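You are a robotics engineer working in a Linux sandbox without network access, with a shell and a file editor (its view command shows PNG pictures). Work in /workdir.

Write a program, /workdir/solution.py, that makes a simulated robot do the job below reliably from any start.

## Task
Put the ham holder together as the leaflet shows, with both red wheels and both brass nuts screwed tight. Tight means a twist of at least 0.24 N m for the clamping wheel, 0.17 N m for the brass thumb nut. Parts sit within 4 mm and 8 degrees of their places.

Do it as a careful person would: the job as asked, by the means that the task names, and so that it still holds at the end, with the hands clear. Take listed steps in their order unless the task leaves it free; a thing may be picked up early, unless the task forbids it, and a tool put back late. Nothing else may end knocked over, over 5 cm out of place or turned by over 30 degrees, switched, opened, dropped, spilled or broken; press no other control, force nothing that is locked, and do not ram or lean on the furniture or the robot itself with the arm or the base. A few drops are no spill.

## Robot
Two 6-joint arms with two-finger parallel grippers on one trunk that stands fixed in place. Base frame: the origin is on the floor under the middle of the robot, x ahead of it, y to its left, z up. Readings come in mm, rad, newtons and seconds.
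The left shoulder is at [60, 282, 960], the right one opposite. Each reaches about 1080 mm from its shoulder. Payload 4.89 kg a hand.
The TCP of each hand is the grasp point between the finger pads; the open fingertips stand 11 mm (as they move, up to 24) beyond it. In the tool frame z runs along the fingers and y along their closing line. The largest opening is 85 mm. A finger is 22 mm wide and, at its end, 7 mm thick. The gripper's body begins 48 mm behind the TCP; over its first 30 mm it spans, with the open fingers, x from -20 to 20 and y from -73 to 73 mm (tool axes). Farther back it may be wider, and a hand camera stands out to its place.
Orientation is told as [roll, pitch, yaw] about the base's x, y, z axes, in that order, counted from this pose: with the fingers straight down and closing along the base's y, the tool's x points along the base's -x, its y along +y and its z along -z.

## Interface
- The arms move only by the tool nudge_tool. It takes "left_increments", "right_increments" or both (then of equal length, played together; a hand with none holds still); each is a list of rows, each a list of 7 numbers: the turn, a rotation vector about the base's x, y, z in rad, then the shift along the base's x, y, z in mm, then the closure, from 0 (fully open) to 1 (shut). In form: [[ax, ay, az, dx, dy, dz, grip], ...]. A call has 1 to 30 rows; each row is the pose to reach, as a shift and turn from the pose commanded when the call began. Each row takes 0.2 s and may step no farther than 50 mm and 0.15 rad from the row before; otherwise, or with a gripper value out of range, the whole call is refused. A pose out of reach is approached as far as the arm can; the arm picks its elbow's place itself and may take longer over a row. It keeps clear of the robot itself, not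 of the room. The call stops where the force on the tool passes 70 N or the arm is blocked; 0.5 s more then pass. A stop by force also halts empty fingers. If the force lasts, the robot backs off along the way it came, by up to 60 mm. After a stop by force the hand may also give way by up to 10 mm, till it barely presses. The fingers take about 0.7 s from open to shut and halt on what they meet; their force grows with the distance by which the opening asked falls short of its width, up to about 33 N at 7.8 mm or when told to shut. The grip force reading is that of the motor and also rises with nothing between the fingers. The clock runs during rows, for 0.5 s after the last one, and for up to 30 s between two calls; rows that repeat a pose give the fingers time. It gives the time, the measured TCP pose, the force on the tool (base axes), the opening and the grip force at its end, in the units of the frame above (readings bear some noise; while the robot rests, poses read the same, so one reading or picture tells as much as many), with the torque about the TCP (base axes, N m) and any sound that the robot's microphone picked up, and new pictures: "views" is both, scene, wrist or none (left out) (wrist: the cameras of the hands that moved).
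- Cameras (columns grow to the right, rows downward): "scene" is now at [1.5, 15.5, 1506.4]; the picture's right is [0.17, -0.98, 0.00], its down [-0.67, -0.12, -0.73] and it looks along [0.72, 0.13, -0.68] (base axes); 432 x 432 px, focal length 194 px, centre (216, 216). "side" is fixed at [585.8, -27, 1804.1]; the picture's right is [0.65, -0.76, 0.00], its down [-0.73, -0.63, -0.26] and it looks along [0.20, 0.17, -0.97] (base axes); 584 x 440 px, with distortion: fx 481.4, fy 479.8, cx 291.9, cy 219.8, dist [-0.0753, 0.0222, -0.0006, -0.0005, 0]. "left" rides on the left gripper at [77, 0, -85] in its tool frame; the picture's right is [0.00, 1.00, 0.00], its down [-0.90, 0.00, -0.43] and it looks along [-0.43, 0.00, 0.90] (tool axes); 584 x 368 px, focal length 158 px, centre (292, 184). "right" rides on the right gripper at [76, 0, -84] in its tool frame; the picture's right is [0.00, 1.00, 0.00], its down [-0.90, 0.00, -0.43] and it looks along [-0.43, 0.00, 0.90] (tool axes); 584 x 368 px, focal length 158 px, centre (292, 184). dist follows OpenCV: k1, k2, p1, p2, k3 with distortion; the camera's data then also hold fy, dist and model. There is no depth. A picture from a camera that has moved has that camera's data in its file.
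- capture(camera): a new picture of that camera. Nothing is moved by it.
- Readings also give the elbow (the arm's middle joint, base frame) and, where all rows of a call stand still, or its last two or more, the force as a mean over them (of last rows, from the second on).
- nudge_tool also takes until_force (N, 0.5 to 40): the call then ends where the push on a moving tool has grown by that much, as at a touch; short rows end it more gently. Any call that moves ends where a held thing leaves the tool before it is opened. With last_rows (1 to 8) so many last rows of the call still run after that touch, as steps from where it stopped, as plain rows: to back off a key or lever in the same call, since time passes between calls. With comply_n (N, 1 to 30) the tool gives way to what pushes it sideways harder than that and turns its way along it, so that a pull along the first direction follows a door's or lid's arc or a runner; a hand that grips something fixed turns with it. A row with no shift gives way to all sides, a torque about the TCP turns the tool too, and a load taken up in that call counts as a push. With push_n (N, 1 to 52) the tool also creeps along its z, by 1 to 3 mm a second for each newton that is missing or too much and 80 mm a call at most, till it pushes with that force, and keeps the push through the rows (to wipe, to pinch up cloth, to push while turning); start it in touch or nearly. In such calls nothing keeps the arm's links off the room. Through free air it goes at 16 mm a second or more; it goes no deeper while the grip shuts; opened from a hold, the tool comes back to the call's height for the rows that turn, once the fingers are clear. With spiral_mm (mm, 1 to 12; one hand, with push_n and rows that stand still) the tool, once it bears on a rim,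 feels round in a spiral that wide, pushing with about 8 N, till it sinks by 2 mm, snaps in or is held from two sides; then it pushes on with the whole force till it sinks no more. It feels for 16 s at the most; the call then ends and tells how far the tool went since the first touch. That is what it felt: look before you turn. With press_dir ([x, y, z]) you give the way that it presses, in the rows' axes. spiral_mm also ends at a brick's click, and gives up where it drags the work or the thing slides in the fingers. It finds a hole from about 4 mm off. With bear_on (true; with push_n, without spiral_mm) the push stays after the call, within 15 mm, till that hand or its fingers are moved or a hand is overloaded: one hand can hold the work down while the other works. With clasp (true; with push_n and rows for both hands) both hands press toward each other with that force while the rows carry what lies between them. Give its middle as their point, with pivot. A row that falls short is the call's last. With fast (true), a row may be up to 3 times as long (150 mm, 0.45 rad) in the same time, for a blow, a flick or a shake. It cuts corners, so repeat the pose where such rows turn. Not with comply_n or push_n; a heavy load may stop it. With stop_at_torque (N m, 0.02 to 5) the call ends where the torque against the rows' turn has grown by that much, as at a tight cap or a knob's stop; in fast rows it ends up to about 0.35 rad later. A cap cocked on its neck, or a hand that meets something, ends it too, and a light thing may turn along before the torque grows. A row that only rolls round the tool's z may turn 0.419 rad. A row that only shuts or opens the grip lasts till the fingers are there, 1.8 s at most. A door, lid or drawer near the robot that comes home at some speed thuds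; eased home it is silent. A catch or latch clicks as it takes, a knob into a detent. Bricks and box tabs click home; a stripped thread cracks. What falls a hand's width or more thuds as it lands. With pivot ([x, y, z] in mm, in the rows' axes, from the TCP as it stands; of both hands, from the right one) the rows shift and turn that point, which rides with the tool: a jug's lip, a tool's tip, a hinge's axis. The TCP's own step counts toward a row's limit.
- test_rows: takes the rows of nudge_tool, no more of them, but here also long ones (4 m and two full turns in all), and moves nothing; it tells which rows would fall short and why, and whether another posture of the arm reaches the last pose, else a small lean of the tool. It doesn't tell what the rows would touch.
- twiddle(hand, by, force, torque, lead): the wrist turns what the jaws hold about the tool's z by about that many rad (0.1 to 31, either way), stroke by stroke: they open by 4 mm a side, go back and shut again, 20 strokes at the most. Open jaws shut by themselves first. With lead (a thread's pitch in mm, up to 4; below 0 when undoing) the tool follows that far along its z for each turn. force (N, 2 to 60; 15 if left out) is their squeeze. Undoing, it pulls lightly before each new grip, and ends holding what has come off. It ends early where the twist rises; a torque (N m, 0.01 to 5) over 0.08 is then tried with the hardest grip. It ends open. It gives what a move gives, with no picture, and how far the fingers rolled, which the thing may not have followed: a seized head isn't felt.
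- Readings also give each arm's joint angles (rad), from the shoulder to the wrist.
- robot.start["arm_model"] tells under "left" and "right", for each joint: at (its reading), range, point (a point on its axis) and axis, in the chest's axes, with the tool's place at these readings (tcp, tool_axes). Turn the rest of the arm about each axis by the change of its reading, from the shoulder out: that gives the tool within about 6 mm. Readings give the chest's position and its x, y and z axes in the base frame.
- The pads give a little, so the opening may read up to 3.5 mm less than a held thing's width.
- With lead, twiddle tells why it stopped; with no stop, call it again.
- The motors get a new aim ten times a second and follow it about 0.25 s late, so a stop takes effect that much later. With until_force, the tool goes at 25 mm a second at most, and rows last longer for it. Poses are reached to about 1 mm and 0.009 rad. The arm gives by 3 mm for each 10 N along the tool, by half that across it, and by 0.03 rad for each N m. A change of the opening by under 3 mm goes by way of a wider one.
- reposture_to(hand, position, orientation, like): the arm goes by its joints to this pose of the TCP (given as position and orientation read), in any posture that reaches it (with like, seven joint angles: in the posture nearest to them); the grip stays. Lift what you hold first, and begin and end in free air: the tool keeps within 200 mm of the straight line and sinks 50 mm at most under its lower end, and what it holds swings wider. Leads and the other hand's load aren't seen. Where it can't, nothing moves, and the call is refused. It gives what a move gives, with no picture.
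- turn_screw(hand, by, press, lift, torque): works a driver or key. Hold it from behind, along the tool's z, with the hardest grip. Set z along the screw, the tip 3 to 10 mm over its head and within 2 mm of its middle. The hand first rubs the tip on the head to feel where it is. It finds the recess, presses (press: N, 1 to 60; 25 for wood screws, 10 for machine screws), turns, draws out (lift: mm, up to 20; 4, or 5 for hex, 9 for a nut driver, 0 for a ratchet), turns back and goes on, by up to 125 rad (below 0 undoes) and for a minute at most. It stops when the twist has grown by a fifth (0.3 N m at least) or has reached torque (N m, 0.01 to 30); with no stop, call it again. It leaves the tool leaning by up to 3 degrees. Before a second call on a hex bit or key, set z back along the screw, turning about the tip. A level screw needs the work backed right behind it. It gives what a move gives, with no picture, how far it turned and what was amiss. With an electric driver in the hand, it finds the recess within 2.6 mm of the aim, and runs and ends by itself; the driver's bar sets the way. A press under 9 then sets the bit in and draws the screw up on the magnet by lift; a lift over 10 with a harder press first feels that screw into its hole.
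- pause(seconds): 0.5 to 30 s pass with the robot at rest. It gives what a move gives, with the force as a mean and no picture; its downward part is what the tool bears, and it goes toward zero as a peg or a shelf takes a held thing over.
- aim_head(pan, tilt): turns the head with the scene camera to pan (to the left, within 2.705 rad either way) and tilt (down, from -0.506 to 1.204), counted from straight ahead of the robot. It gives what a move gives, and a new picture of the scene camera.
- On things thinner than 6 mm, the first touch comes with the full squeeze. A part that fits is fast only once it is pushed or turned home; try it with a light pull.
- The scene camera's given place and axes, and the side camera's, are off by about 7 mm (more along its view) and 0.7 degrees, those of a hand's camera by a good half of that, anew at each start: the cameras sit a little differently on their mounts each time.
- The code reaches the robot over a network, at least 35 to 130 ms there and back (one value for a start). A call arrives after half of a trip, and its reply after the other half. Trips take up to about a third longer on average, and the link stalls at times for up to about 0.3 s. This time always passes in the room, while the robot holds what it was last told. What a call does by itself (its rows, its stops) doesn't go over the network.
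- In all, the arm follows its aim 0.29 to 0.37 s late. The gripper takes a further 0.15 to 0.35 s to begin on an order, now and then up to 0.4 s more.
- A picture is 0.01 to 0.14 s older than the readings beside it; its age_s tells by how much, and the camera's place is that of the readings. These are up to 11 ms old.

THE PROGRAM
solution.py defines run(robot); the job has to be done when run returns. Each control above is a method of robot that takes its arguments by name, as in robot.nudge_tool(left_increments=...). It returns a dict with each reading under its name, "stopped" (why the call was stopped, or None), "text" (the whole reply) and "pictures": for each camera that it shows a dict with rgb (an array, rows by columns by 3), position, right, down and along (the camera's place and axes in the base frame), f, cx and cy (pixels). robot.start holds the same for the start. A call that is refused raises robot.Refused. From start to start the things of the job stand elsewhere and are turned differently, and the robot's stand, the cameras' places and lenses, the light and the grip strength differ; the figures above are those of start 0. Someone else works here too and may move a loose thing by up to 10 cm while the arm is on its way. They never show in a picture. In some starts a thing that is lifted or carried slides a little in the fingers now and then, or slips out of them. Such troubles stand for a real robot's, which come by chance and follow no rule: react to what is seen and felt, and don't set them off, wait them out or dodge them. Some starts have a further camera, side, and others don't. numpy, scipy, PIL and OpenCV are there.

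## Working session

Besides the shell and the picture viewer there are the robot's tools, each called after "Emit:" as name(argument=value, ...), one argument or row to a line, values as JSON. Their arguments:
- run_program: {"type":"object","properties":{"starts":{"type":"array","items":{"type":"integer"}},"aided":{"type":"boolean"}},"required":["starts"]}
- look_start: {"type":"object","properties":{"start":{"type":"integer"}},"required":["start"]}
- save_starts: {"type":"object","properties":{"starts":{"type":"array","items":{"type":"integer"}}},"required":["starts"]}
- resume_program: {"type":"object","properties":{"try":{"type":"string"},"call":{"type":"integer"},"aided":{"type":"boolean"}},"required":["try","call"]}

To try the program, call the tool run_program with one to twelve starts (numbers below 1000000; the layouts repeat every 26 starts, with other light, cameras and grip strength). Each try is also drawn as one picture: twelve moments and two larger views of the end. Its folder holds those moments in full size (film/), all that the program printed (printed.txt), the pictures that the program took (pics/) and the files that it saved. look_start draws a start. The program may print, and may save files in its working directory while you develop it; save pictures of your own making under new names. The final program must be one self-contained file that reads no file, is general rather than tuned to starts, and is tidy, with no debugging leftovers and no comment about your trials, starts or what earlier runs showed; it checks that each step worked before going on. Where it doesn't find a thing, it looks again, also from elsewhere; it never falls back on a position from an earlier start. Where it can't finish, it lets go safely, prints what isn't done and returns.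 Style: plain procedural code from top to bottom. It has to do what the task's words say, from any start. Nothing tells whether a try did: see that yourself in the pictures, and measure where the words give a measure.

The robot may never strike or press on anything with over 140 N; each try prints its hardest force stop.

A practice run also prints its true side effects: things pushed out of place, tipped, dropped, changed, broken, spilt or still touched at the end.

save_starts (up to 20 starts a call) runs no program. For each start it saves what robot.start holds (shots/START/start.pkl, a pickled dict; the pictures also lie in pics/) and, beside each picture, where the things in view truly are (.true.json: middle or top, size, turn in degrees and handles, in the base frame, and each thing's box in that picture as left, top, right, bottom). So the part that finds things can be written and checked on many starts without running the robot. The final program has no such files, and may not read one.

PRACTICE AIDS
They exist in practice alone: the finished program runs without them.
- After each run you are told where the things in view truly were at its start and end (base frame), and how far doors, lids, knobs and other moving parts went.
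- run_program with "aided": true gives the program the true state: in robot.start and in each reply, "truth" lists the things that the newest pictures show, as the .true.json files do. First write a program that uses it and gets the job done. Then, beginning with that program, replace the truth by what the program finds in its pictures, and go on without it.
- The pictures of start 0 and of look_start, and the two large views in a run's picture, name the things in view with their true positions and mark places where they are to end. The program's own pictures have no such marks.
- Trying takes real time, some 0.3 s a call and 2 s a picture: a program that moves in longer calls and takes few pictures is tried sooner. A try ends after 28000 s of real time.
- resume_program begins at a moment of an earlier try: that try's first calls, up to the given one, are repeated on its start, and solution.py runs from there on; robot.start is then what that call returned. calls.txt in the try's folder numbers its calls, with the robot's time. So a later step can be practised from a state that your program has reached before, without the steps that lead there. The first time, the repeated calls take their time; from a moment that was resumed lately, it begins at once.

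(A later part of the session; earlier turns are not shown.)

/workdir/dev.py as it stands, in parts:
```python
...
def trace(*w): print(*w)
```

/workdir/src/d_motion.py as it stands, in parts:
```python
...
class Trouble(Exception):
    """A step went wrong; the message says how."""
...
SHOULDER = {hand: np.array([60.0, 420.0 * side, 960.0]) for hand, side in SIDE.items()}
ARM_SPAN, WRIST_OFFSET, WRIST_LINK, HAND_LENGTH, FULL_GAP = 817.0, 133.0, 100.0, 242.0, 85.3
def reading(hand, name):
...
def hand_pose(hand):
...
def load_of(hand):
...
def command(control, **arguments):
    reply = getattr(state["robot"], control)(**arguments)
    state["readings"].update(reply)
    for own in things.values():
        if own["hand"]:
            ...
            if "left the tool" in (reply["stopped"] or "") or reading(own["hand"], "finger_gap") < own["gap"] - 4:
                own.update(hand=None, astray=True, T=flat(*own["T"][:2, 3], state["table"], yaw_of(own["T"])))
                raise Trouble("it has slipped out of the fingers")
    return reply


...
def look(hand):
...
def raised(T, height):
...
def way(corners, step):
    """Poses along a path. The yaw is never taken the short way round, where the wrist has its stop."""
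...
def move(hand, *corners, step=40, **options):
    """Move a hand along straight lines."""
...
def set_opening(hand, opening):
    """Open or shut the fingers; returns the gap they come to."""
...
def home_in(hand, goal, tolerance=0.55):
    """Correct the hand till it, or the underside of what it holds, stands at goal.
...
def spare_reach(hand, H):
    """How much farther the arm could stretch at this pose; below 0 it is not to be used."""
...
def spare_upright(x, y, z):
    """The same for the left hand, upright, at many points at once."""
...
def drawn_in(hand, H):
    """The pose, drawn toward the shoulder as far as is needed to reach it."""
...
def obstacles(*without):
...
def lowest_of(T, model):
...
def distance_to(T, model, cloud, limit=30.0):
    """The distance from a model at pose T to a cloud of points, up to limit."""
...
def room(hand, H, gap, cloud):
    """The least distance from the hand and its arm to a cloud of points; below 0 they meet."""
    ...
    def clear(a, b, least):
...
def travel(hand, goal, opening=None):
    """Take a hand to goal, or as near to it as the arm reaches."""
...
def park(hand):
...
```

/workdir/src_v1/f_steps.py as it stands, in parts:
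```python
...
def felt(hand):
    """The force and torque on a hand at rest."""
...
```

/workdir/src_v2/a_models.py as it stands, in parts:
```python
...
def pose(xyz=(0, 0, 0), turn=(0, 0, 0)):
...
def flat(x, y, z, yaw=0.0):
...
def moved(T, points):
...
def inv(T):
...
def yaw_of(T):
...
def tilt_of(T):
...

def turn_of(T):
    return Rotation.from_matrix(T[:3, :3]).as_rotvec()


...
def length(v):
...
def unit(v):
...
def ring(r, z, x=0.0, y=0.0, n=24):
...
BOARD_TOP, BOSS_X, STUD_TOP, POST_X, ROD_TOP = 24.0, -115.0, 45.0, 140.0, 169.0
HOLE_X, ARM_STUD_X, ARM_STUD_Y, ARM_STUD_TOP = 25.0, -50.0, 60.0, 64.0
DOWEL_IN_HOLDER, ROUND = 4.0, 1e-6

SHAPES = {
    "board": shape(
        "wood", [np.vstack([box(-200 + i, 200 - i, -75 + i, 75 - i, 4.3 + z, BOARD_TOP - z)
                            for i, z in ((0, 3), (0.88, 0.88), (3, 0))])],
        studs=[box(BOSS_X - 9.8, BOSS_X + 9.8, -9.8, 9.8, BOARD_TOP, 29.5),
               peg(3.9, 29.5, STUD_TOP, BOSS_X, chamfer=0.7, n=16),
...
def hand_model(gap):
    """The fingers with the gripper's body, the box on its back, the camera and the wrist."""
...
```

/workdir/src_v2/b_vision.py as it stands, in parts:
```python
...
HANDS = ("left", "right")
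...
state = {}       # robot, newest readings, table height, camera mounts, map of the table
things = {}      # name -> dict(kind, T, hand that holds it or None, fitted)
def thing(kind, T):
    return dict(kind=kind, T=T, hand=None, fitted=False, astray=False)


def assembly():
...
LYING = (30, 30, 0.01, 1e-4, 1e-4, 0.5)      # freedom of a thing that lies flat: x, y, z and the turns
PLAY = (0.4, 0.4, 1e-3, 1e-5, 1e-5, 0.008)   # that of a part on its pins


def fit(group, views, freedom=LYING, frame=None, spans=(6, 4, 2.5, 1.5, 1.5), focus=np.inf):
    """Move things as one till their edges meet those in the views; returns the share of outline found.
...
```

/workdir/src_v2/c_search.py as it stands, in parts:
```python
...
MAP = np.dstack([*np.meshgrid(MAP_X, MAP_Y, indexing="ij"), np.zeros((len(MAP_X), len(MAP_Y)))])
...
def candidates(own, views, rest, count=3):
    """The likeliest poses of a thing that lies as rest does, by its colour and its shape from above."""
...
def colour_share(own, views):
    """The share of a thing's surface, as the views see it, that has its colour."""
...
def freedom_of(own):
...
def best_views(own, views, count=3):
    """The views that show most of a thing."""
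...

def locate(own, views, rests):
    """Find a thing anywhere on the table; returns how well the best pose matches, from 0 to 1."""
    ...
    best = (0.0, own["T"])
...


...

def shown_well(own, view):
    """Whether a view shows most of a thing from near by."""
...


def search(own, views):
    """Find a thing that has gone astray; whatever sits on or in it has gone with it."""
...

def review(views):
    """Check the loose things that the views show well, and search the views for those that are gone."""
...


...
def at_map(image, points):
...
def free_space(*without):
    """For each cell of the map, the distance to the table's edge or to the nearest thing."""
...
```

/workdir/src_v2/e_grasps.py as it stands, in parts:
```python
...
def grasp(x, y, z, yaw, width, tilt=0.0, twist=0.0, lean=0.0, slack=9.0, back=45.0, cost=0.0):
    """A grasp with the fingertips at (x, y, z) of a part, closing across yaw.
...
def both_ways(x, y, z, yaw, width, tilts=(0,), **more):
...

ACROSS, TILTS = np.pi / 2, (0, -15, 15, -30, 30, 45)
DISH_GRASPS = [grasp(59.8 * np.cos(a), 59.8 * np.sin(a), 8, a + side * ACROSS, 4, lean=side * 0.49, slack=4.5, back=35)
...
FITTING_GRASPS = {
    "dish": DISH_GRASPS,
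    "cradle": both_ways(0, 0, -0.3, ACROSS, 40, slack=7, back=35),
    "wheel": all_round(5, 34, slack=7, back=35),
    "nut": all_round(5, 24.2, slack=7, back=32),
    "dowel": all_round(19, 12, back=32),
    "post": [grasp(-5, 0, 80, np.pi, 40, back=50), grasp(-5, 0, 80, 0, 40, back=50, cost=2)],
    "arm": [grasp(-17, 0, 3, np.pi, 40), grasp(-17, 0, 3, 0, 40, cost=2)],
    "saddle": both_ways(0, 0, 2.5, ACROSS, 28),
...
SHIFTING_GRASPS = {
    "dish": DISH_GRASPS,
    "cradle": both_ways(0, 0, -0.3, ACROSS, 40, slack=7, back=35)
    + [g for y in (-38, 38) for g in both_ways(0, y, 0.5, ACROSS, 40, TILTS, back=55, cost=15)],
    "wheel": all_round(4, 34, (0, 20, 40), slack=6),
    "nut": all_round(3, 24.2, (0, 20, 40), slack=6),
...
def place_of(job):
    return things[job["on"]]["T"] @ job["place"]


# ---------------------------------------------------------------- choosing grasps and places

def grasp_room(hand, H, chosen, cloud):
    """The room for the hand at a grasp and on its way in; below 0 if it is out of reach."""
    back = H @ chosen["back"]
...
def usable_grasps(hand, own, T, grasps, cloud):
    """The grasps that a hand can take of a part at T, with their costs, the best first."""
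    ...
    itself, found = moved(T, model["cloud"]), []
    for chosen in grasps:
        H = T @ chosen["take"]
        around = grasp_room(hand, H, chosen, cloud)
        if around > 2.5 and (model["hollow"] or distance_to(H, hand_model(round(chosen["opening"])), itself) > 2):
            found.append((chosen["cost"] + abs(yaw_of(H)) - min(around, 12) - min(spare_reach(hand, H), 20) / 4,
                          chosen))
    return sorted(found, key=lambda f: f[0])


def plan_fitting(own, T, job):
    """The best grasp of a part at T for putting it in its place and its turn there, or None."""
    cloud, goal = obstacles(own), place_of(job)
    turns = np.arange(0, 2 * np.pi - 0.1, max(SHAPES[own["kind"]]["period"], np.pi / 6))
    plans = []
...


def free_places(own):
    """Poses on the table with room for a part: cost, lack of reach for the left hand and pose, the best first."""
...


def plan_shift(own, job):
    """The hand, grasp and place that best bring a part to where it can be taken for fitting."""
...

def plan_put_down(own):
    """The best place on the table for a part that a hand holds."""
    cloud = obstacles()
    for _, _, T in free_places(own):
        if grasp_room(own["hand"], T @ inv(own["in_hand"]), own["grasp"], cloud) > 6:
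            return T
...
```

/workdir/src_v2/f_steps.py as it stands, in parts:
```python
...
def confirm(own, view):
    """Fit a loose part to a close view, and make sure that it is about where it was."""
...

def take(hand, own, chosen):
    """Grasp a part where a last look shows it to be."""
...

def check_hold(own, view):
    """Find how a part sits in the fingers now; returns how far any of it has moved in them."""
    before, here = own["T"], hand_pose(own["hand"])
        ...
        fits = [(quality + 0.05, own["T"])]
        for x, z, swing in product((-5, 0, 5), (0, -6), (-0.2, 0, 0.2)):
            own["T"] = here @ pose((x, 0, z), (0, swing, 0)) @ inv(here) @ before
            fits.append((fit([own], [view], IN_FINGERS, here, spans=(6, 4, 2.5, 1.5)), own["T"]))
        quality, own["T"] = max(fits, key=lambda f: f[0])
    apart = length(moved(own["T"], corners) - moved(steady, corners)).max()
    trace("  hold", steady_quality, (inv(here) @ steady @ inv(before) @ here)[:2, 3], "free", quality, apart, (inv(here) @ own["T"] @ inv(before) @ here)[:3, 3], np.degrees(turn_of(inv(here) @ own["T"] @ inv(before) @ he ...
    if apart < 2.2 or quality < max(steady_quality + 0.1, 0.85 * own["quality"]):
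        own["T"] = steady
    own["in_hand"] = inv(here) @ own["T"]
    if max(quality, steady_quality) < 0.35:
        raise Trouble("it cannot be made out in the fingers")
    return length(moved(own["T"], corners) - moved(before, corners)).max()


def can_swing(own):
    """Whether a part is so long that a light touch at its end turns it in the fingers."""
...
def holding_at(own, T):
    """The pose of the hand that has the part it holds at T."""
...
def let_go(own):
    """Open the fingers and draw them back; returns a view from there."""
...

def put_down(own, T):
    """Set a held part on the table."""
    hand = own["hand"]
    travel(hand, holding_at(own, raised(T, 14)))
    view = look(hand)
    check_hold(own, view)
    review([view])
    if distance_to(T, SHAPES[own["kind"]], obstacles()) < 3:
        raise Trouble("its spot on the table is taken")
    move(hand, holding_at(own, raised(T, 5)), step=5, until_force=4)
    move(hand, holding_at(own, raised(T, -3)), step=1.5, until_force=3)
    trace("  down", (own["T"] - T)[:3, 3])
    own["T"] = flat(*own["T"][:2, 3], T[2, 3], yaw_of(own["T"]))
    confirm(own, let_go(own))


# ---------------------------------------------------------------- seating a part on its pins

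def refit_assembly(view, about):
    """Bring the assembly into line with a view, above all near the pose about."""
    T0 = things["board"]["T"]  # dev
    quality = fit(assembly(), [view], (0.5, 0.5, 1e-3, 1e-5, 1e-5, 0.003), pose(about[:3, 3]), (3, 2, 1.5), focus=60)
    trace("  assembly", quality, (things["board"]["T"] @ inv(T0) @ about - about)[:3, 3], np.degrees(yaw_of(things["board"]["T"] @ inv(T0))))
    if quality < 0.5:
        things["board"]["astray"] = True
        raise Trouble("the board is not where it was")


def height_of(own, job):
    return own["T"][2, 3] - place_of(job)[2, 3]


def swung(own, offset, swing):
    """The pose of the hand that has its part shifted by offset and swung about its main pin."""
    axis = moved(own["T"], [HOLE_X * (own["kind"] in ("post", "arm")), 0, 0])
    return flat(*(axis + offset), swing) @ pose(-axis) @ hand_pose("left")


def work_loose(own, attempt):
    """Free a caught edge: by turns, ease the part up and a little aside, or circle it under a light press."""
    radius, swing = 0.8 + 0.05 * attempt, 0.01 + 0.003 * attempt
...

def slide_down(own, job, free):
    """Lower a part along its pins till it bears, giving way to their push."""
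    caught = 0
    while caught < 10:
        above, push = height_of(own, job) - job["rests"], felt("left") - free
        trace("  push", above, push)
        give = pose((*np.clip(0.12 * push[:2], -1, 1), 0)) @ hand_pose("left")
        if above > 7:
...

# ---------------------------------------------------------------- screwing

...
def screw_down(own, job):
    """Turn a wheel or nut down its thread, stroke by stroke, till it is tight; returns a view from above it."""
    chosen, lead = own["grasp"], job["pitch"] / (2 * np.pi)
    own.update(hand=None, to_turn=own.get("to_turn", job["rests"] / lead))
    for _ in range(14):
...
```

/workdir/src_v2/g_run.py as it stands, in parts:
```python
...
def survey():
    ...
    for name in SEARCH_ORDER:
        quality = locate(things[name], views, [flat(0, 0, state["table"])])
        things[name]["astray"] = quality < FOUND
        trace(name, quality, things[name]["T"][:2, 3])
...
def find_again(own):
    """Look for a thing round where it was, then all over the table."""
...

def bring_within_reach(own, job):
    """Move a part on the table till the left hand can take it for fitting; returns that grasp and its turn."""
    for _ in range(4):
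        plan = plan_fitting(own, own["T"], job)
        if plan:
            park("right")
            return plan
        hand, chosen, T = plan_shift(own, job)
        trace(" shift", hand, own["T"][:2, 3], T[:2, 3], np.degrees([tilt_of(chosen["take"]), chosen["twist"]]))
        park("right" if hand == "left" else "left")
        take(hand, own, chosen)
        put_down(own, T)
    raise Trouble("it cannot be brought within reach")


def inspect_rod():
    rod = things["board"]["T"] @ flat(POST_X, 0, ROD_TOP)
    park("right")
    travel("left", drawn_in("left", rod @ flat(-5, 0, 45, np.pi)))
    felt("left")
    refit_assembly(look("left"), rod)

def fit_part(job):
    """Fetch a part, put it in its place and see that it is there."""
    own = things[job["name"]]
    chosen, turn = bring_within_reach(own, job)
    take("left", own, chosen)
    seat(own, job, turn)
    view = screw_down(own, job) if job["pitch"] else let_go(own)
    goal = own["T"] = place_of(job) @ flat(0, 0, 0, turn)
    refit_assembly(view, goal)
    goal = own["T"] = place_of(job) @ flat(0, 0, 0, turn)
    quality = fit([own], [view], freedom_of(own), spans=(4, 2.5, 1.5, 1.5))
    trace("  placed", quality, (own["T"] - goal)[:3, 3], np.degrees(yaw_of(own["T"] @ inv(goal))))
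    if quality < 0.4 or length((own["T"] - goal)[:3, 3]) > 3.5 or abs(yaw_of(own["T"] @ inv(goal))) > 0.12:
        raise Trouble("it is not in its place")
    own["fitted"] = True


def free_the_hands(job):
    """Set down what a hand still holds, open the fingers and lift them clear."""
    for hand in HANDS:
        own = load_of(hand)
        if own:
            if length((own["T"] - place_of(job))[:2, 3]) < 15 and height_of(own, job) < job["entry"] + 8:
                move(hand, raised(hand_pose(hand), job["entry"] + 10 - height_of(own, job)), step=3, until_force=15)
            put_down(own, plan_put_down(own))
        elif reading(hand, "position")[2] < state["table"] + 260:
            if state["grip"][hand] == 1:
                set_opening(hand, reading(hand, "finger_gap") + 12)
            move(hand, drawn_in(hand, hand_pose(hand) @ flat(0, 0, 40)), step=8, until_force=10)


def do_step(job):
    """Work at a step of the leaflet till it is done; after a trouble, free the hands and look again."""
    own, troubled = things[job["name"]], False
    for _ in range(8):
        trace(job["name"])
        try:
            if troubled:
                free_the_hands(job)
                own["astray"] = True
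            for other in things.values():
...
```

```bash
cd /workdir && python3 - <<'EOF'
import glob,re,collections
D=collections.defaultdict(lambda:collections.defaultdict(list))
for f in sorted(glob.glob('runs/032_*/trace.txt')):
    cur=None
    for l in open(f):
        m=re.match(r'\[\d+ t=\d+ r=\d+\] (\S+( \d)?)$',l.strip())
        if m: cur=m.group(1)
        for key in('placed','assembly','seen','in fingers'):
            m=re.search(r'  %s (\S+)'%key,l)
            if m: D[key][cur].append(float(m.group(1)))
for k in D:
    print(k)
    for p,v in D[k].items(): print('  ',p,sorted(v)[:7],len(v))
EOF
grep -h "slid " runs/032_*/trace.txt | cut -c1-140 | head -12
```

```text
seen
   dish [0.08, 0.74, 0.74, 0.77, 0.77, 0.79, 0.79] 13
   cradle [0.23, 0.72, 0.77, 0.77, 0.81, 0.81, 0.82] 13
   wheel 1 [0.84, 0.85, 0.86, 0.9, 0.9, 0.9, 0.9] 12
   post [0.87, 0.94, 0.96, 0.96, 0.97, 0.97, 0.97] 32
   dowel [0.79, 0.81, 0.81, 0.82, 0.82, 0.82, 0.83] 10
   arm [0.83, 0.83, 0.86, 0.86, 0.86, 0.86, 0.88] 40
   wheel 2 [0.85, 0.86, 0.88, 0.89, 0.9, 0.9, 0.91] 9
   saddle [0.03, 0.98, 0.99, 0.99, 0.99, 0.99, 0.99] 9
   bar [0.07, 0.62, 0.68, 0.7, 0.73, 0.76, 0.79] 8
   nut 1 [0.78, 0.8, 0.82, 0.86, 0.88, 0.92] 6
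   nut 2 [0.77, 0.79, 0.81, 0.83, 0.86, 0.87] 6
in fingers
   dish [0.77, 0.8, 0.8, 0.8, 0.82, 0.82, 0.84] 12
   cradle [0.59, 0.65, 0.65, 0.67, 0.73, 0.74, 0.76] 12
   wheel 1 [0.8, 0.86, 0.87, 0.88, 0.88, 0.89, 0.9] 12
   post [0.1, 0.44, 0.91, 0.91, 0.92, 0.93, 0.93] 22
   dowel [0.7, 0.7, 0.73, 0.73, 0.73, 0.73, 0.74] 10
   arm [0.75, 0.78, 0.78, 0.8, 0.8, 0.83, 0.85] 26
   wheel 2 [0.77, 0.87, 0.87, 0.89, 0.91, 0.92, 0.93] 9
   saddle [0.96, 0.96, 0.97, 0.97, 0.97, 0.98, 0.98] 8
   bar [0.62, 0.65, 0.67, 0.67, 0.78, 0.81, 0.83] 7
   nut 1 [0.82, 0.83, 0.83, 0.85, 0.9, 0.94] 6
   nut 2 [0.74, 0.74, 0.79, 0.79, 0.82, 0.92] 6
assembly
   dish [0.73, 0.76, 0.77, 0.77, 0.77, 0.77, 0.78] 24
   cradle [0.86, 0.88, 0.88, 0.89, 0.89, 0.89, 0.9] 24
   wheel 1 [0.53, 0.7, 0.71, 0.71, 0.74, 0.75, 0.76] 48
   post [0.69, 0.73, 0.74, 0.75, 0.75, 0.76, 0.77] 32
   dowel [0.57, 0.61, 0.74, 0.75, 0.76, 0.79, 0.79] 20
   arm [0.71, 0.71, 0.71, 0.73, 0.75, 0.76, 0.77] 32
   wheel 2 [0.58, 0.62, 0.63, 0.66, 0.67, 0.73, 0.73] 16
   saddle [0.57, 0.63, 0.65, 0.65, 0.76, 0.76, 0.78] 17
   bar [0.48, 0.72, 0.75, 0.77, 0.79, 0.8, 0.8] 14
   nut 1 [0.65, 0.7, 0.72, 0.76, 0.77, 0.79, 0.79] 12
   nut 2 [0.61, 0.63, 0.7, 0.71, 0.72, 0.74, 0.78] 12
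placed
   dish [0.78, 0.78, 0.8, 0.8, 0.8, 0.81, 0.81] 12
   cradle [0.63, 0.69, 0.69, 0.77, 0.77, 0.79, 0.81] 12
   wheel 1 [0.78, 0.82, 0.82, 0.85, 0.87, 0.9, 0.9] 12
   post [0.72, 0.72, 0.73, 0.74, 0.74, 0.83, 0.84] 10
   dowel [0.46, 0.47, 0.48, 0.52, 0.54, 0.54, 0.55] 10
   arm [0.39, 0.67, 0.68, 0.7, 0.7, 0.71, 0.73] 10
   wheel 2 [0.87, 0.91, 0.91, 0.92, 0.92, 0.97, 0.97] 8
   saddle [0.84, 0.86, 0.9, 0.92, 0.92, 0.94, 0.95] 7
   bar [0.84, 0.86, 0.89, 0.9, 0.91, 0.93] 6
   nut 1 [0.47, 0.53, 0.55, 0.64, 0.72, 0.85] 6
   nut 2 [0.61, 0.63, 0.64, 0.65, 0.68, 0.8] 6
[84 t=143 r=199]   slid [ 0. 90.] None 0.97 [ 0.88 -2.22] -0.3 [-0.6 -7.8 -0.5] 7.7 -24.54
[86 t=150 r=237]   slid [-17.65  88.25] None 0.98 [ 0.77 -0.35] -0.4 [-2.  -7.8  3.9] 7.7 -0.15
[88 t=156 r=286]   slid [-15.  50.] None 0.98 [0.71 0.93] -0.08 [ 0.1 -4.8 -0.3] 7.7 12.62
[91 t=154 r=244]   slid [11.89 89.21] None 0.86 [-1.83 -1.74] 0.45 [-0.8 -9.1  1.5] 7.9 -53.57
[93 t=160 r=271]   slid [ 0. 90.] None 0.86 [-1.39 -0.42] 0.24 [ 0.2 -6.4 -0.6] 7.9 -41.83
[95 t=166 r=302]   slid [ 0. 90.] None 0.87 [-2.21  1.57] 0.33 [ 0.1 -4.3  0. ] 7.9 -37.66
[97 t=171 r=334]   slid [-15.  75.] None 0.85 [-0.83  3.07] 0.3 [ 0.4 -2.8 -3.7] 7.9 -35.12
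[99 t=176 r=352]   slid [-15.   0.] None 0.65 [-1.32  5.13] 0.69 [ 0.9  0.1 -3.5] 7.9 -30.57
[101 t=182 r=369]   slid [-60.  25.] None 0.82 [-1.5   1.14] 1.78 [ 0.6 -2.2 -3.2] 7.9 -10.43
[103 t=187 r=385]   slid [-60. -25.] None 0.85 [-2.38  0.94] 2.33 [ 0.2  0.3 -3.1] 7.9 13.45
[83 t=144 r=229]   slid [13.35 89.  ] None 0.96 [-1.89 -1.6 ] 0.49 [-3.1 -6.5 -0.3] 7.6 -58.04
[85 t=150 r=247]   slid [ 8.96 89.55] None 0.98 [-0.68  2.38] 0.08 [ 1.4 -3.7 -0.7] 7.6 -46.01
```

```bash
cd /workdir && python3 - <<'EOF'
def sub(p,a,b,new):
    s=open(p).read();i=s.index(a);j=s.index(b,i) if b else len(s)
    open(p,'w').write(s[:i]+new+s[j:])
def rep(p,a,b):
    s=open(p).read();assert s.count(a)==1,(a,s.count(a));open(p,'w').write(s.replace(a,b))
F='src/f_steps.py'
sub(F,'def take(','def check_hold','''def reach_round(hand, own, chosen):
    """Bring the open fingers round a part, where a last look shows it to be; returns the hand's goal."""
    own["tried"].append((chosen, own["T"]))
    travel(hand, own["T"] @ chosen["take"] @ chosen["back"], chosen["opening"])
    confirm(own, look(hand))
    goal = own["T"] @ chosen["take"]
    if room(hand, goal, chosen["opening"], obstacles(own)) < 0:
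        raise Trouble("something is in the way of the fingers")
    home_in(hand, goal @ chosen["back"], 1.2)
    if move(hand, goal, step=8, until_force=5):
        raise Trouble("the fingers met something")
    home_in(hand, goal, 0.7)
    return goal


def draw_nearer(hand, own, chosen):
    """Hook a finger behind a part that lies too far off and askew to be gripped, and draw it round."""
    goal, cloud = reach_round(hand, own, chosen), obstacles(own)
    pull = unit(goal[:3, 1] * (1, 1, 0)) * np.sign(goal[:3, 1] @ (SHOULDER[hand] - goal[:3, 3]))
    far = next((d for d in (70, 50) if room(hand, pose(d * pull) @ goal, FULL_GAP, cloud) > 5), 30)
    move(hand, pose(far * pull) @ goal, step=4, until_force=8)
    eased = pose(-6 * pull) @ hand_pose(hand)
    move(hand, eased, eased @ chosen["back"], step=8, until_force=8)
    own["astray"] = True


def take(hand, own, chosen):
    """Grasp a part, and find how it sits in the fingers."""
    goal = reach_round(hand, own, chosen)
    gap = set_opening(hand, 0)
    here = hand_pose(hand)
    trace("  gap", gap, reading(hand, "grip_force"), reading(hand, "ft_force"))
    if not -3.5 < gap - chosen["width"] < 3:
        raise Trouble("the fingers did not get it")
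    slide = (inv(here) @ goal)[0, 3] * (not chosen["twist"])
    own["T"] = before = slid(own["T"], here @ flat(slide, 0, 0) @ inv(chosen["hold"]))
    quality = fit([own], [look(hand)], freedom_of(own), spans=(6, 4, 2.5, 1.5) if chosen["twist"] else (3, 2, 1.5))
    trace("  in fingers", quality, (own["T"] - before)[:3, 3], np.degrees(yaw_of(own["T"] @ inv(before))))
    if quality < 0.45:
        raise Trouble("it does not sit in the fingers as it should")
    own.update(hand=hand, in_hand=inv(here) @ own["T"], gap=gap, grasp=chosen, quality=quality, taken_at=own["T"])


''')
rep(F,'''returns how far any of it has moved in them."""''','''returns whether it could be made out."""''')
rep(F,'''    if max(quality, steady_quality) < 0.35:
        raise Trouble("it cannot be made out in the fingers")
    return length(moved(own["T"], corners) - moved(before, corners)).max()
''','''    return max(quality, steady_quality) > 0.35
''')
rep(F,'''        for x, z, swing in product((-5, 0, 5), (0, -6), (-0.2, 0, 0.2)):''','''        for x, z, swing in product((-5, 0, 5), (0, -7, -14), (-0.2, 0, 0.2)):''')
rep(F,'''    if apart < 2.2 or quality < max(steady_quality + 0.1, 0.85 * own["quality"]):''','''    if apart < 2.2 or quality < steady_quality + 0.1 or quality < min(0.85 * own["quality"], steady_quality + 0.22):''')
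sub(F,'def put_down(','# ---------------------------------------------------------------- screwing','''def put_down(own, T):
    """Set a held part on the table."""
    hand = own["hand"]
    travel(hand, holding_at(own, raised(T, 20)))
    view = look(hand)
    check_hold(own, view)
    review([view])
    if distance_to(T, SHAPES[own["kind"]], obstacles()) < 3:
        raise Trouble("its spot on the table is taken")
    if not move(hand, holding_at(own, raised(T, 12)), holding_at(own, raised(T, 5)), step=4, until_force=4):
        move(hand, holding_at(own, raised(T, -4)), step=1.5, until_force=3)
    trace("  down", (own["T"] - T)[:3, 3])
    own["T"] = slid(T, own["T"])
    confirm(own, let_go(own))


# ---------------------------------------------------------------- seating a part on its pins

def refit_assembly(view, about):
    """Bring the assembly into line with a view, above all near the pose about."""
    T0 = things["board"]["T"]  # dev
    for play, spans in ((0.5, (3, 2, 1.5)), (5, (9, 6, 4, 2.5, 1.5))):
        quality = fit(assembly(), [view], (play, play, 1e-3, 1e-5, 1e-5, 0.006 * play), pose(about[:3, 3]), spans, 60)
        trace("  assembly", quality, (things["board"]["T"] @ inv(T0) @ about - about)[:3, 3], np.degrees(yaw_of(things["board"]["T"] @ inv(T0))))
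        if quality > 0.52:
            return
    if quality < 0.42:
        things["board"]["astray"] = True
        raise Trouble("the board is not where it was")


def height_of(own, job):
    """How high the higher of a part's holes stands over its place."""
    return moved(own["T"], HOLES.get(own["kind"], [(0, 0, 0)]))[:, 2].max() - place_of(job)[2, 3]


def on_pins(own, job):
    return length((own["T"] - place_of(job))[:2, 3]) < 12 and -4 < height_of(own, job) < job["entry"] + 1


def aside(line, k, radius):
    """The k-th in a row of poses that are strewn evenly round the pose line."""
    return line @ flat(radius * np.cos(2.4 * k), radius * np.sin(2.4 * k), 0, 0.006 * np.sin(1.5 * k))


def lower(own, job, height, force, give=(0, 0, 0)):
    """Lower a part gently to a height over its place, or till it meets something; returns whether it did.

    give is a shift and a turn on the level to be made on the way.
    """
    here = hand_pose("left")
    start = flat(*(here[:3, 3] + (give[0], give[1], 0)), give[2]) @ pose(-here[:3, 3]) @ here
    stopped = move("left", start, raised(start, height - height_of(own, job)), step=1.2, until_force=force)
    trace("  lower", bool(stopped), height_of(own, job), (inv(goal_of(own)) @ own["T"])[:2, 3], np.degrees(turn_of(inv(goal_of(own)) @ own["T"])), reading("left", "ft_force"))
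    return bool(stopped)


def sight_pins(own, job):
    """From above its pins, find how a part sits in the fingers and where the pins are."""
    travel("left", holding_at(own, raised(goal_of(own), job["entry"] + 18)))
    felt("left")
    view = look("left")
    if not check_hold(own, view):
        raise Trouble("it cannot be made out in the fingers")
    refit_assembly(view, raised(place_of(job), job["entry"]))
    if job["on"] != "board":
        fit([things[job["on"]]], [view], PLAY, spans=(2.5, 1.5))
    H = holding_at(own, goal_of(own))
    if min(spare_reach("left", raised(H, h)) for h in (0, job["entry"] + 3)) < -3 \\
            or tilt_of(own["in_hand"] @ own["grasp"]["hold"]) > 0.2 or room("left", H, own["gap"], obstacles()) < -1.5:
        raise Trouble("it has shifted too far in the fingers")


def enter(own, job):
    """Bring a held part over its pins and set it down here and there till they go into its holes."""
    for k in range(18):
        if k % 6 == 0:
            sight_pins(own, job)
        line = aside(goal_of(own), k, 0.6 * np.sqrt(k % 6) + 0.03 * k)
        home_in("left", holding_at(own, raised(line, job["entry"] + 2.5)))
        met = lower(own, job, job["entry"] - 4.5, 3)
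        if can_swing(own):
            check_hold(own, look("left"))
        if height_of(own, job) < job["entry"] - (3.2 if met else 2):
            return
        move("left", raised(hand_pose("left"), job["entry"] + 4 - own["T"][2, 3] + place_of(job)[2, 3]), step=3)
    raise Trouble("it does not go over its pin")


def work_loose(own, job, line, stalls):
    """Free a caught edge: by turns, circle the part under a light press, or ease it up and level it a little aside."""
    line = raised(line, height_of(own, job))
    if stalls % 2 and tilt_of(own["T"]) < 0.025:
        circle = [pose(step) @ line for step in ring(0.9, -1.2, n=10)]
        move("left", *(holding_at(own, T) for T in (*circle, line)), step=3)
    else:
        move("left", raised(hand_pose("left"), 2.5), holding_at(own, raised(aside(line, stalls, 0.7), 3)), step=2)


def slide_down(own, job, free):
    """Lower a part along its pins till it bears, giving way to their push. free is what the hand felt in the air."""
    line, stalls, deepest = slid(goal_of(own), own["T"]), 0, height_of(own, job)
    while stalls < 16:
        height, push = height_of(own, job), felt("left") - free
        give = np.clip(push[[0, 1, 5]] * (0.12, 0.12, 0.02), (-1, -1, -0.01), (1, 1, 0.01))
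        force = 3.5 + 0.03 * (job["entry"] - height) + 0.15 * stalls
        met = lower(own, job, max(height - 30, job["rests"] - 4), force, give)
        if can_swing(own) and (met or height < 34):
            check_hold(own, look("left"))
        height = height_of(own, job)
        if height - job["rests"] < min(1.2 + 0.5 * stalls, 3.5):
            return
        if height < deepest - 3:
            stalls, deepest = 0, height
        line = flat(*(line + own["T"])[:2, 3] / 2, line[2, 3], yaw_of(goal_of(own)))
        if met or tilt_of(own["T"]) > 0.025:
            stalls += 1
            work_loose(own, job, line, stalls)
    raise Trouble("it sticks on its pin")


''')
E='src/e_grasps.py'
rep(E,'''    "arm": [grasp(-17, 0, 3, np.pi, 40), grasp(-17, 0, 3, 0, 40, cost=2)],''','''    "arm": [grasp(8, 0, 3, np.pi, 40), grasp(8, 0, 3, 0, 40, cost=2)],''')
rep(E,'''    return things[job["on"]]["T"] @ job["place"]
''','''    return things[job["on"]]["T"] @ job["place"]


def goal_of(own):
    """The place of a part that is being fitted, with the turn chosen for it."""
    return place_of(own["job"]) @ flat(0, 0, 0, own["turn"])
''')
rep(E,'''    for chosen in grasps:
        H = T @ chosen["take"]
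        around = grasp_room(hand, H, chosen, cloud)
        if around > 2.5 and (model["hollow"] or distance_to(H, hand_model(round(chosen["opening"])), itself) > 2):
            found.append((chosen["cost"] + abs(yaw_of(H)) - min(around, 12) - min(spare_reach(hand, H), 20) / 4,
                          chosen))
''','''    for chosen in grasps:
        H = T @ chosen["take"]
        tries = sum(other is chosen and abs(then - T).max() < 6 for other, then in own["tried"])
        around = grasp_room(hand, H, chosen, cloud) if tries < 2 else -1
        if around > 2.5 and (model["hollow"] or distance_to(H, hand_model(round(chosen["opening"])), itself) > 2):
            ease = min(around, 12) + min(spare_reach(hand, H), 20) / 4
            found.append((chosen["cost"] + 15 * tries + abs(yaw_of(H)) - ease, chosen))
''')
rep('src/b_vision.py','fitted=False, astray=False)','fitted=False, astray=False, tried=[])')
A='src/a_models.py'
rep(A,'''def turn_of(T):''','''def slid(rest, T):
    """The pose rest, shifted and turned on the level so as to come nearest to T."""
    return flat(T[0, 3], T[1, 3], rest[2, 3], yaw_of(T @ inv(rest))) @ pose(-rest[:3, 3]) @ rest


def turn_of(T):''')
rep(A,'''DOWEL_IN_HOLDER, ROUND = 4.0, 1e-6
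''','''DOWEL_IN_HOLDER, ROUND = 4.0, 1e-6
HOLES = {**dict.fromkeys(("post", "arm"), ((-HOLE_X, 0, 0), (HOLE_X, 0, 0))),
         **dict.fromkeys(("saddle", "bar"), ((0, -ARM_STUD_Y, 0), (0, ARM_STUD_Y, 0)))}
''')
G='src/g_run.py'
sub(G,'def bring_within_reach','def inspect_rod','''def bring_within_reach(own, job):
    """Move a part on the table till the left hand can take it for fitting; returns that grasp and its turn."""
    for _ in range(5):
        plan = plan_fitting(own, own["T"], job)
        if plan:
            park("right")
            return plan
        hand, chosen, T = plan_shift(own, job)
        trace(" shift", hand, own["T"][:2, 3], T[:2, 3], np.degrees([tilt_of(chosen["take"]), chosen["twist"]]))
        park("right" if hand == "left" else "left")
        if abs(chosen["twist"]) > 0.35:
            draw_nearer(hand, own, chosen)
            find_again(own)
        else:
            take(hand, own, chosen)
            put_down(own, T)
    raise Trouble("it cannot be brought within reach")


''')
sub(G,'def fit_part','def do_step','''def fit_part(job):
    """Fetch a part, or take it again if it is on its pins, put it in its place and see that it is there."""
    own = things[job["name"]]
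    if "job" in own and on_pins(own, job):
        park("right")
        free = felt("left")
        take("left", own, own["fitting_grasp"])
    else:
        chosen, turn = bring_within_reach(own, job)
        take("left", own, chosen)
        own.update(job=job, turn=turn, fitting_grasp=chosen, to_turn=None)
        enter(own, job)
    slide_down(own, job, own["free"])
    view = screw_down(own, job) if job["pitch"] else let_go(own)
    own["T"] = goal_of(own)
    refit_assembly(view, own["T"])
    goal = own["T"] = goal_of(own)
    quality = fit([own], [view], freedom_of(own), spans=(4, 2.5, 1.5, 1.5))
    trace("  placed", quality, (own["T"] - goal)[:3, 3], np.degrees(yaw_of(own["T"] @ inv(goal))), colour_share(own, [view]))
    if quality < 0.35 or length((own["T"] - goal)[:3, 3]) > 3.5 or abs(yaw_of(own["T"] @ inv(goal))) > 0.12:
        raise Trouble("it is not in its place")
    own["fitted"] = True


def free_the_hands(job):
    """Set down what a hand still holds, open the fingers and lift them clear."""
    for hand in HANDS:
        own = load_of(hand)
        if own and on_pins(own, job):
            move(hand, drawn_in(hand, raised(hand_pose(hand), job["entry"] + 8 - height_of(own, job))),
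                 step=2, until_force=12)
        if own and (on_pins(own, job) or length((own["T"] - own["taken_at"])[:3, 3]) < 3):
            let_go(own)
        elif own:
            put_down(own, plan_put_down(own))
        elif reading(hand, "position")[2] < state["table"] + 260:
            if state["grip"][hand] == 1:
                set_opening(hand, reading(hand, "finger_gap") + 12)
            move(hand, drawn_in(hand, hand_pose(hand) @ flat(0, 0, 40)), step=8, until_force=10)


''')
rep(G,'''        free = felt("left")
''','')
rep(G,'slide_down(own, job, own["free"])','slide_down(own, job)')
rep(F,'''def slide_down(own, job, free):
    """Lower a part along its pins till it bears, giving way to their push. free is what the hand felt in the air."""''','''def slide_down(own, job):
    """Lower a part along its pins till it bears, giving way to their push."""''')
rep(F,'felt("left") - free','felt("left") - own["weighs"]')
rep(F,'''    felt("left")
    view = look("left")
    if not check_hold''','''    own["weighs"], view = felt("left"), look("left")
    if not check_hold''')
rep(F,'''to_turn=own.get("to_turn", job["rests"] / lead))''','''to_turn=own["to_turn"] or job["rests"] / lead)''')
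EOF
grep -n "search\b" src/*.py | head
```

```text
src/c_search.py:179:def search(own, views):
src/c_search.py:189:    trace("  search", own["kind"], quality, before[:3, 3], own["T"][:3, 3])
src/c_search.py:198:    """Check the loose things that the views show well, and search the views for those that are gone."""
src/c_search.py:208:            search(own, views)
```

```bash
cd /workdir && python3 - <<'EOF'
exec(open('/workdir/ed.py').read()) if False else None
open('ed.py','w').write('''def sub(p,a,b,new):
    s=open(p).read();i=s.index(a);j=s.index(b,i) if b else len(s)
    open(p,'w').write(s[:i]+new+s[j:])
def rep(p,a,b):
    s=open(p).read();assert s.count(a)==1,(a,s.count(a));open(p,'w').write(s.replace(a,b))
A,B,C,D,E,F,G=['/workdir/src/'+n+'.py' for n in 'a_models b_vision c_search d_motion e_grasps f_steps g_run'.split()]
''')
exec(open('ed.py').read())
rep(F,'''    if min(spare_reach("left", raised(H, h)) for h in (0, job["entry"] + 3)) < -3 \\
            or tilt_of(own["in_hand"] @ own["grasp"]["hold"]) > 0.2 or room("left", H, own["gap"], obstacles()) < -1.5:''','''    shift = own["in_hand"] @ own["grasp"]["hold"]
    if tilt_of(shift) > 0.2 or shift[2, 3] < -8 or room("left", H, own["gap"], obstacles()) < -1.5 \\
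            or min(spare_reach("left", raised(H, h)) for h in (0, job["entry"] + 3)) < -3:''')
sub(C,'def locate(','def shown_well','''def locate(own, views, rests, askew=False):
    """Find a thing anywhere on the table; returns how well the best pose matches, from 0 to 1, and that pose."""
    found = [c for rest in rests for c in candidates(own, views, rest)]
    least, fits = max(0.15, 0.7 * max(score for score, _ in found)), [(0.0, own["T"])]
    for score, T in found:
        for flip in ((0, np.pi) if own["kind"] in ("board", "post") else (0,)) * int(score > least):
            own["T"] = T @ flat(0, 0, 0, flip)
            quality = fit([own], best_views(own, views), freedom_of(own))
            if askew:
                middle = own["T"] @ flat(0, 0, SHAPES[own["kind"]]["height"] / 2)
                quality = fit([own], best_views(own, views), ASKEW, middle, (10, 8, 6, 4, 4, 2.5, 1.5, 1.5)) - 0.05
            fits.append((0.7 * quality + 0.3 * score, own["T"]))
    return best_of(fits)


def match(own, views, T, freedom):
    """The same for a thing that can only be at or next to the pose T."""
    own["T"] = T
    showing = best_views(own, views)
    quality = fit([own], showing, freedom, spans=(3, 2, 1.5))
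    return 0.7 * quality + 0.3 * colour_share(own, showing), own["T"]


def toppled(kind, pitch):
    """The pose of a part that is tipped by pitch and rests on the table, with its middle over the origin."""
    T = pose(turn=(0, pitch, 0)) @ flat(0, 0, -SHAPES[kind]["height"] / 2)
    return raised(T, state["table"] - lowest_of(T, SHAPES[kind]))


FOUND = 0.65
PITCHES = {"dowel": (0, ACROSS), "wheel": (0, ACROSS, np.pi), "nut": (0, ACROSS, np.pi), "post": (0, ACROSS, -ACROSS)}


''')
sub(C,'def search(','def review','''def search(own, views):
    """Find a thing that has gone astray: on its pins, in its holder, on the table, or on or against the board.

    Whatever sits on or in it has gone with it.
    """
    before, dowel, kind = own["T"], things["dowel"], own["kind"]
    riders = [o for o in things.values() if o is not own and (o["fitted"] and kind == "board"
              or o is dowel and kind == "holder" and length((dowel["T"] - before)[:3, 3]) < 8)]
    fits = [(0.0, before)]
    if "job" in own and length((before - goal_of(own))[:2, 3]) < 30:
        fits += [match(own, views, raised(goal_of(own), height), ON_PINS)
                 for height in np.arange(0, own["job"]["entry"], 4)]
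    if own is dowel:
        fits.append(match(own, views, raised(things["holder"]["T"], DOWEL_IN_HOLDER), freedom_of(own)))
    pitches = PITCHES.get(kind, (0,)) if own["tried"] else (0,)
    fits.append(locate(own, views, [toppled(kind, pitch) for pitch in pitches]))
    if own["tried"] and best_of(fits)[0] < FOUND + 0.1:
        fits.append(locate(own, views, [raised(toppled(kind, pitch), BOARD_TOP) for pitch in pitches]))
        fits.append(locate(own, views, [raised(toppled(kind, 0), z) for z in (6, 14, 27)], askew=True))
    quality, T = best_of(fits)
    trace("  search", kind, np.array([f[0] for f in fits]), before[:3, 3], T[:3, 3], np.degrees(tilt_of(T)))
    own.update(astray=quality < FOUND, T=before if quality < FOUND else T)
    for rider in riders:
        rider["T"] = own["T"] @ inv(before) @ rider["T"]


''')
rep(B,'''PLAY = (0.4, 0.4, 1e-3, 1e-5, 1e-5, 0.008)   # that of a part on its pins
''','''PLAY = (0.4, 0.4, 1e-3, 1e-5, 1e-5, 0.008)   # that of a part in its place
ON_PINS = (0.3, 0.3, 2, 0.004, 0.004, 0.003)  # that of one on the way there
ASKEW = (20, 20, 10, 0.2, 0.2, 0.3)          # that of one that leans on something


def best_of(fits):
    return max(fits, key=lambda f: f[0])
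''')
rep(F,'max(fits, key=lambda f: f[0])','best_of(fits)')
rep(E,'ACROSS, TILTS = np.pi / 2, (0, -15, 15, -30, 30, 45)','TILTS = (0, -15, 15, -30, 30, 45)')
rep(A,'DOWEL_IN_HOLDER, ROUND = 4.0, 1e-6','DOWEL_IN_HOLDER, ROUND, ACROSS = 4.0, 1e-6, np.pi / 2')
rep(G,'''        quality = locate(things[name], views, [flat(0, 0, state["table"])])
''','''        quality, things[name]["T"] = locate(things[name], views, [flat(0, 0, state["table"])])
''')
sub(E,'def free_places','def plan_put_down','''def free_places(own, rest):
    """Poses on the table with room for a part that lies as rest does, the best first.

    With each come its cost and the left hand's lack of reach there.
    """
    space, model = free_space(own), SHAPES[own["kind"]]
    spots = MAP[::6, ::6][space[::6, ::6] > 25]
    lack = np.maximum(0, 15 - spare_upright(spots[:, 0], spots[:, 1], state["table"] + model["height"] + 70))
    places = []
    for turn in np.arange(-6, 6) * np.pi / 6:
        T = flat(0, 0, 0, heading_of(own["T"]) + turn) @ rest
        outline = moved(T, model["cloud"][::len(model["cloud"]) // 150 + 1])
        around = at_map(space, spots[:, None] + outline).min(1)
        cost = 0.5 * lack + 0.03 * length((spots - own["T"][:3, 3])[:, :2]) + 2 * abs(turn) \\
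            - 0.5 * np.minimum(around, 45)
        places += [(cost[k], lack[k], pose(spots[k]) @ T) for k in np.flatnonzero((around > 14) & (lack < 150))]
    return sorted(places, key=lambda p: p[0])


def heading_of(T):
    """The yaw of a part's y axis, which stays level as the part is tipped."""
    return np.arctan2(-T[0, 1], T[1, 1])


def pitch_of(T):
    """By how much a part is tipped, to the nearest quarter turn."""
    return ACROSS * round(np.arctan2(-T[2, 0] + 1e-3, T[2, 2]) / ACROSS)


@lru_cache(maxsize=None)
def righting_grasps(kind, pitch):
    """Slanted grasps of a toppled part, from which the hand can swing it up by a quarter turn."""
    rest, width = toppled(kind, pitch), FITTING_GRASPS[kind][0]["width"]
    z = max(0.3, moved(rest, [0, 0, SHAPES[kind]["height"] / 2])[2] - state["table"] - 9)
    frame = inv(rest) @ flat(0, 0, state["table"])
    along = (rest[0, 2] * (SHAPES[kind]["height"] * share) for share in (0.1, 0.3))
    return [dict(g, hold=frame @ g["hold"], take=frame @ g["take"])
            for x in along for g in both_ways(x, 0, z, 0, width, (-30, -35, 55, 60), slack=7, back=40)]


def plan_shift(own, job):
    """The hand, grasp and place that best bring a part nearer to standing where it can be taken for fitting."""
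    pitch = pitch_of(own["T"])
    grasps = righting_grasps(own["kind"], pitch) if pitch else SHIFTING_GRASPS[own["kind"]]
    rest = toppled(own["kind"], pitch - ACROSS * np.sign(pitch))
    cloud, places = obstacles(own), free_places(own, rest)
    best, suits = (np.inf, None), {}
    for hand in HANDS:
        usable = usable_grasps(hand, own, own["T"], grasps, cloud)
        for cost, chosen in [u for u in usable if tilt_of(rest @ u[1]["hold"]) < 1.1][:8]:
            for k, (place_cost, lack, T) in enumerate(places):
                if cost + place_cost >= best[0] or len(suits) > 40:
                    break
                if grasp_room(hand, T @ chosen["hold"], chosen, cloud) > 6:
                    if not lack and k not in suits:
                        suits[k] = pitch_of(T) or plan_fitting(own, T, job) is not None
                    if lack or suits[k]:
                        best = (cost + place_cost, (hand, chosen, T))
    if best[1] is None:
        raise Trouble("neither hand can get at it")
    return best[1]


''')
rep(E,'''    for _, _, T in free_places(own):
''','''    for _, _, T in free_places(own, toppled(own["kind"], pitch_of(own["T"]))):
''')
rep(E,'''    cloud, goal = obstacles(own), place_of(job)
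    turns''','''    if pitch_of(T):
        return None
    cloud, goal = obstacles(own), place_of(job)
    turns''')
rep(D,'''T=flat(*own["T"][:2, 3], state["table"], yaw_of(own["T"])))''','''T=flat(*own["T"][:2, 3], state["table"], heading_of(own["T"])))''')
EOF
cat t8.py | head -30; cat t9.py
```

```text
import os
os.environ['OMP_NUM_THREADS']='1';os.environ['OPENBLAS_NUM_THREADS']='1'
exec(open('show.py').read().split("if __name__")[0])
cv2.setNumThreads(1)
ORDER=['board','dish','holder','arm','post','saddle','cradle','bar','wheel1','wheel2','nut1','nut2']
def errs(TT):
    r=[]
    for n,t in things.items():
        u=min((u for u in TT.values() if u['kind']==t['kind']),key=lambda u:length((u['T']-t['T'])[:2,3]))
        e=length((u['T']-t['T'])[:2,3]);a=np.degrees(wrap(yaw_of(u['T'])-yaw_of(t['T']),SHAPES[t['kind']]['period']))
        r.append(f"{n}:{e:.0f}/{a:.0f}({Q.get(n,0):.2f})")
    return ' '.join(r)
for s in [int(a) for a in sys.argv[1:]]:
    D,m=pickle.load(open(f'runs/011_start{s}/views.pkl','rb'));state['mount']=m
    V=[view_of(d) for d in D[:8]];things.clear();TT=true_things(start_truth(s))
    state['blue']={};Q={}
    t0=time.time();map_the_table(V)
    for n in ORDER:
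        own=thing(n.rstrip('12'),np.eye(4));Q[n],own['T']=candidates(own,V,flat(0,0,state['table']),1)[0];things[n]=own
    t1=time.time()
    calibrate(V,(8,6,4,2.5,1.5));t2=time.time()
    for n in ORDER: Q[n]=locate(things[n],V,[flat(0,0,state['table'])])
    print(s,'fine  ',round(t1-t0,1),round(t2-t1,1),round(time.time()-t2,1),errs(TT),round(state['table'],1))
    map_the_table(V);map_the_leaflet(V)
    im=np.dstack([state['over_table']*160,state['clear']*90,np.any([footprint(t) for t in things.values()],0)*255]).astype(np.uint8)
    for p in state['leaflet']: im[int((p[0]-520)/3),int((p[1]+510)/3)]=255
    cv2.imwrite(f'v/map{s}.png',im[::-1,::-1])
    pickle.dump((state,things),open(f'v/st{s}.pkl','wb'))
import os
os.environ['OMP_NUM_THREADS']='1';os.environ['OPENBLAS_NUM_THREADS']='1'
exec(open('dev.py').read())
F=pickle.load(open('free.pkl','rb'))
def setup(s):
    things.clear();TT=true_things(start_truth(s));state['table']=740.
    for n,t in TT.items(): things[n[:-1]+' '+n[-1] if n[-1] in '12' else n]=t
    things['board']['fitted']=True
    xs=np.arange(520,1400,4.)
    free=F[s][np.clip(((xs[-1]-MAP[...,0])/4).round().astype(int),0,219),np.clip(((950-MAP[...,1])/4).round().astype(int),0,387)]
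    state['over_table']=(MAP[...,0]>610)&(MAP[...,1]>-450)&(MAP[...,1]<850)
    cov=cv2.dilate(np.uint8(np.any([footprint(t) for t in things.values()],0)),np.ones((9,9)))>0
    heap=largest_patch(cv2.morphologyEx(np.uint8(state['over_table']&~free&~cov&(MAP[...,0]>990)),cv2.MORPH_OPEN,np.ones((25,25))))
    height=np.minimum(4*distance_transform_edt(heap)*CELL,300);state['clear']=state['over_table']&~heap
    state['leaflet']=(MAP+(740+height)[...,None]*(0,0,1))[::3,::3][heap[::3,::3]]
def draw():
    im=np.dstack([state['over_table']*160,state['clear']*90,np.any([footprint(t) for t in things.values()],0)*255]).astype(np.uint8)
    return np.ascontiguousarray(im[::-1,::-1])
if __name__=='__main__':
  for s in [int(a) for a in sys.argv[1:]]:
    setup(s);out=[];t0=time.time();im0=draw()
    for job in STEPS:
        own=things[job['name']]
        if job['name']=='wheel 1':
            path=0;y0=yaw_of(things['board']['T'])
            for k in range(10):
                leg=plan_slide()
                if leg is None: break
                leg=leg*min(1,90/length(leg));sl=slide_of(things['board']);path+=length(leg)
                for i in range(8): sl=trailed(sl,leg/8)
                D=flat(sl[0],sl[1],740,sl[2])@flat(-BOSS_X,0,0)@inv(things['board']['T'])
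                for t in assembly(): t['T']=D@t['T']
            out.append(f"slide n={k} {path:.0f}mm {np.degrees(yaw_of(things['board']['T'])-y0):.0f}deg spare {spare_over_board(slide_of(things['board'])):.0f};");im1=draw()
        for k in range(4):
            p=plan_fitting(own,own['T'],job)
            if p: break
            try: h,g,T=plan_shift(own,job)
            except Trouble as t: out.append(f"!!!{job['name']} {t}");break
            H=own['T']@g['take']
            out.append(f"{job['name']}:{h[0]} t{np.degrees(tilt_of(H)):.0f}"+(f" tw{np.degrees(g['twist']):.0f}" if g['twist'] else '')+f"->({T[0,3]:.0f},{T[1,3]:.0f})");own['T']=T
        if not p: out.append('!!!FAIL')
        own['T']=place_of(job);own['fitted']=True
    print(s,round(time.time()-t0),*out,flush=True)
    cv2.imwrite(f'v/map{s}.png',cv2.addWeighted(im0,.3,im1,.7,0))
```

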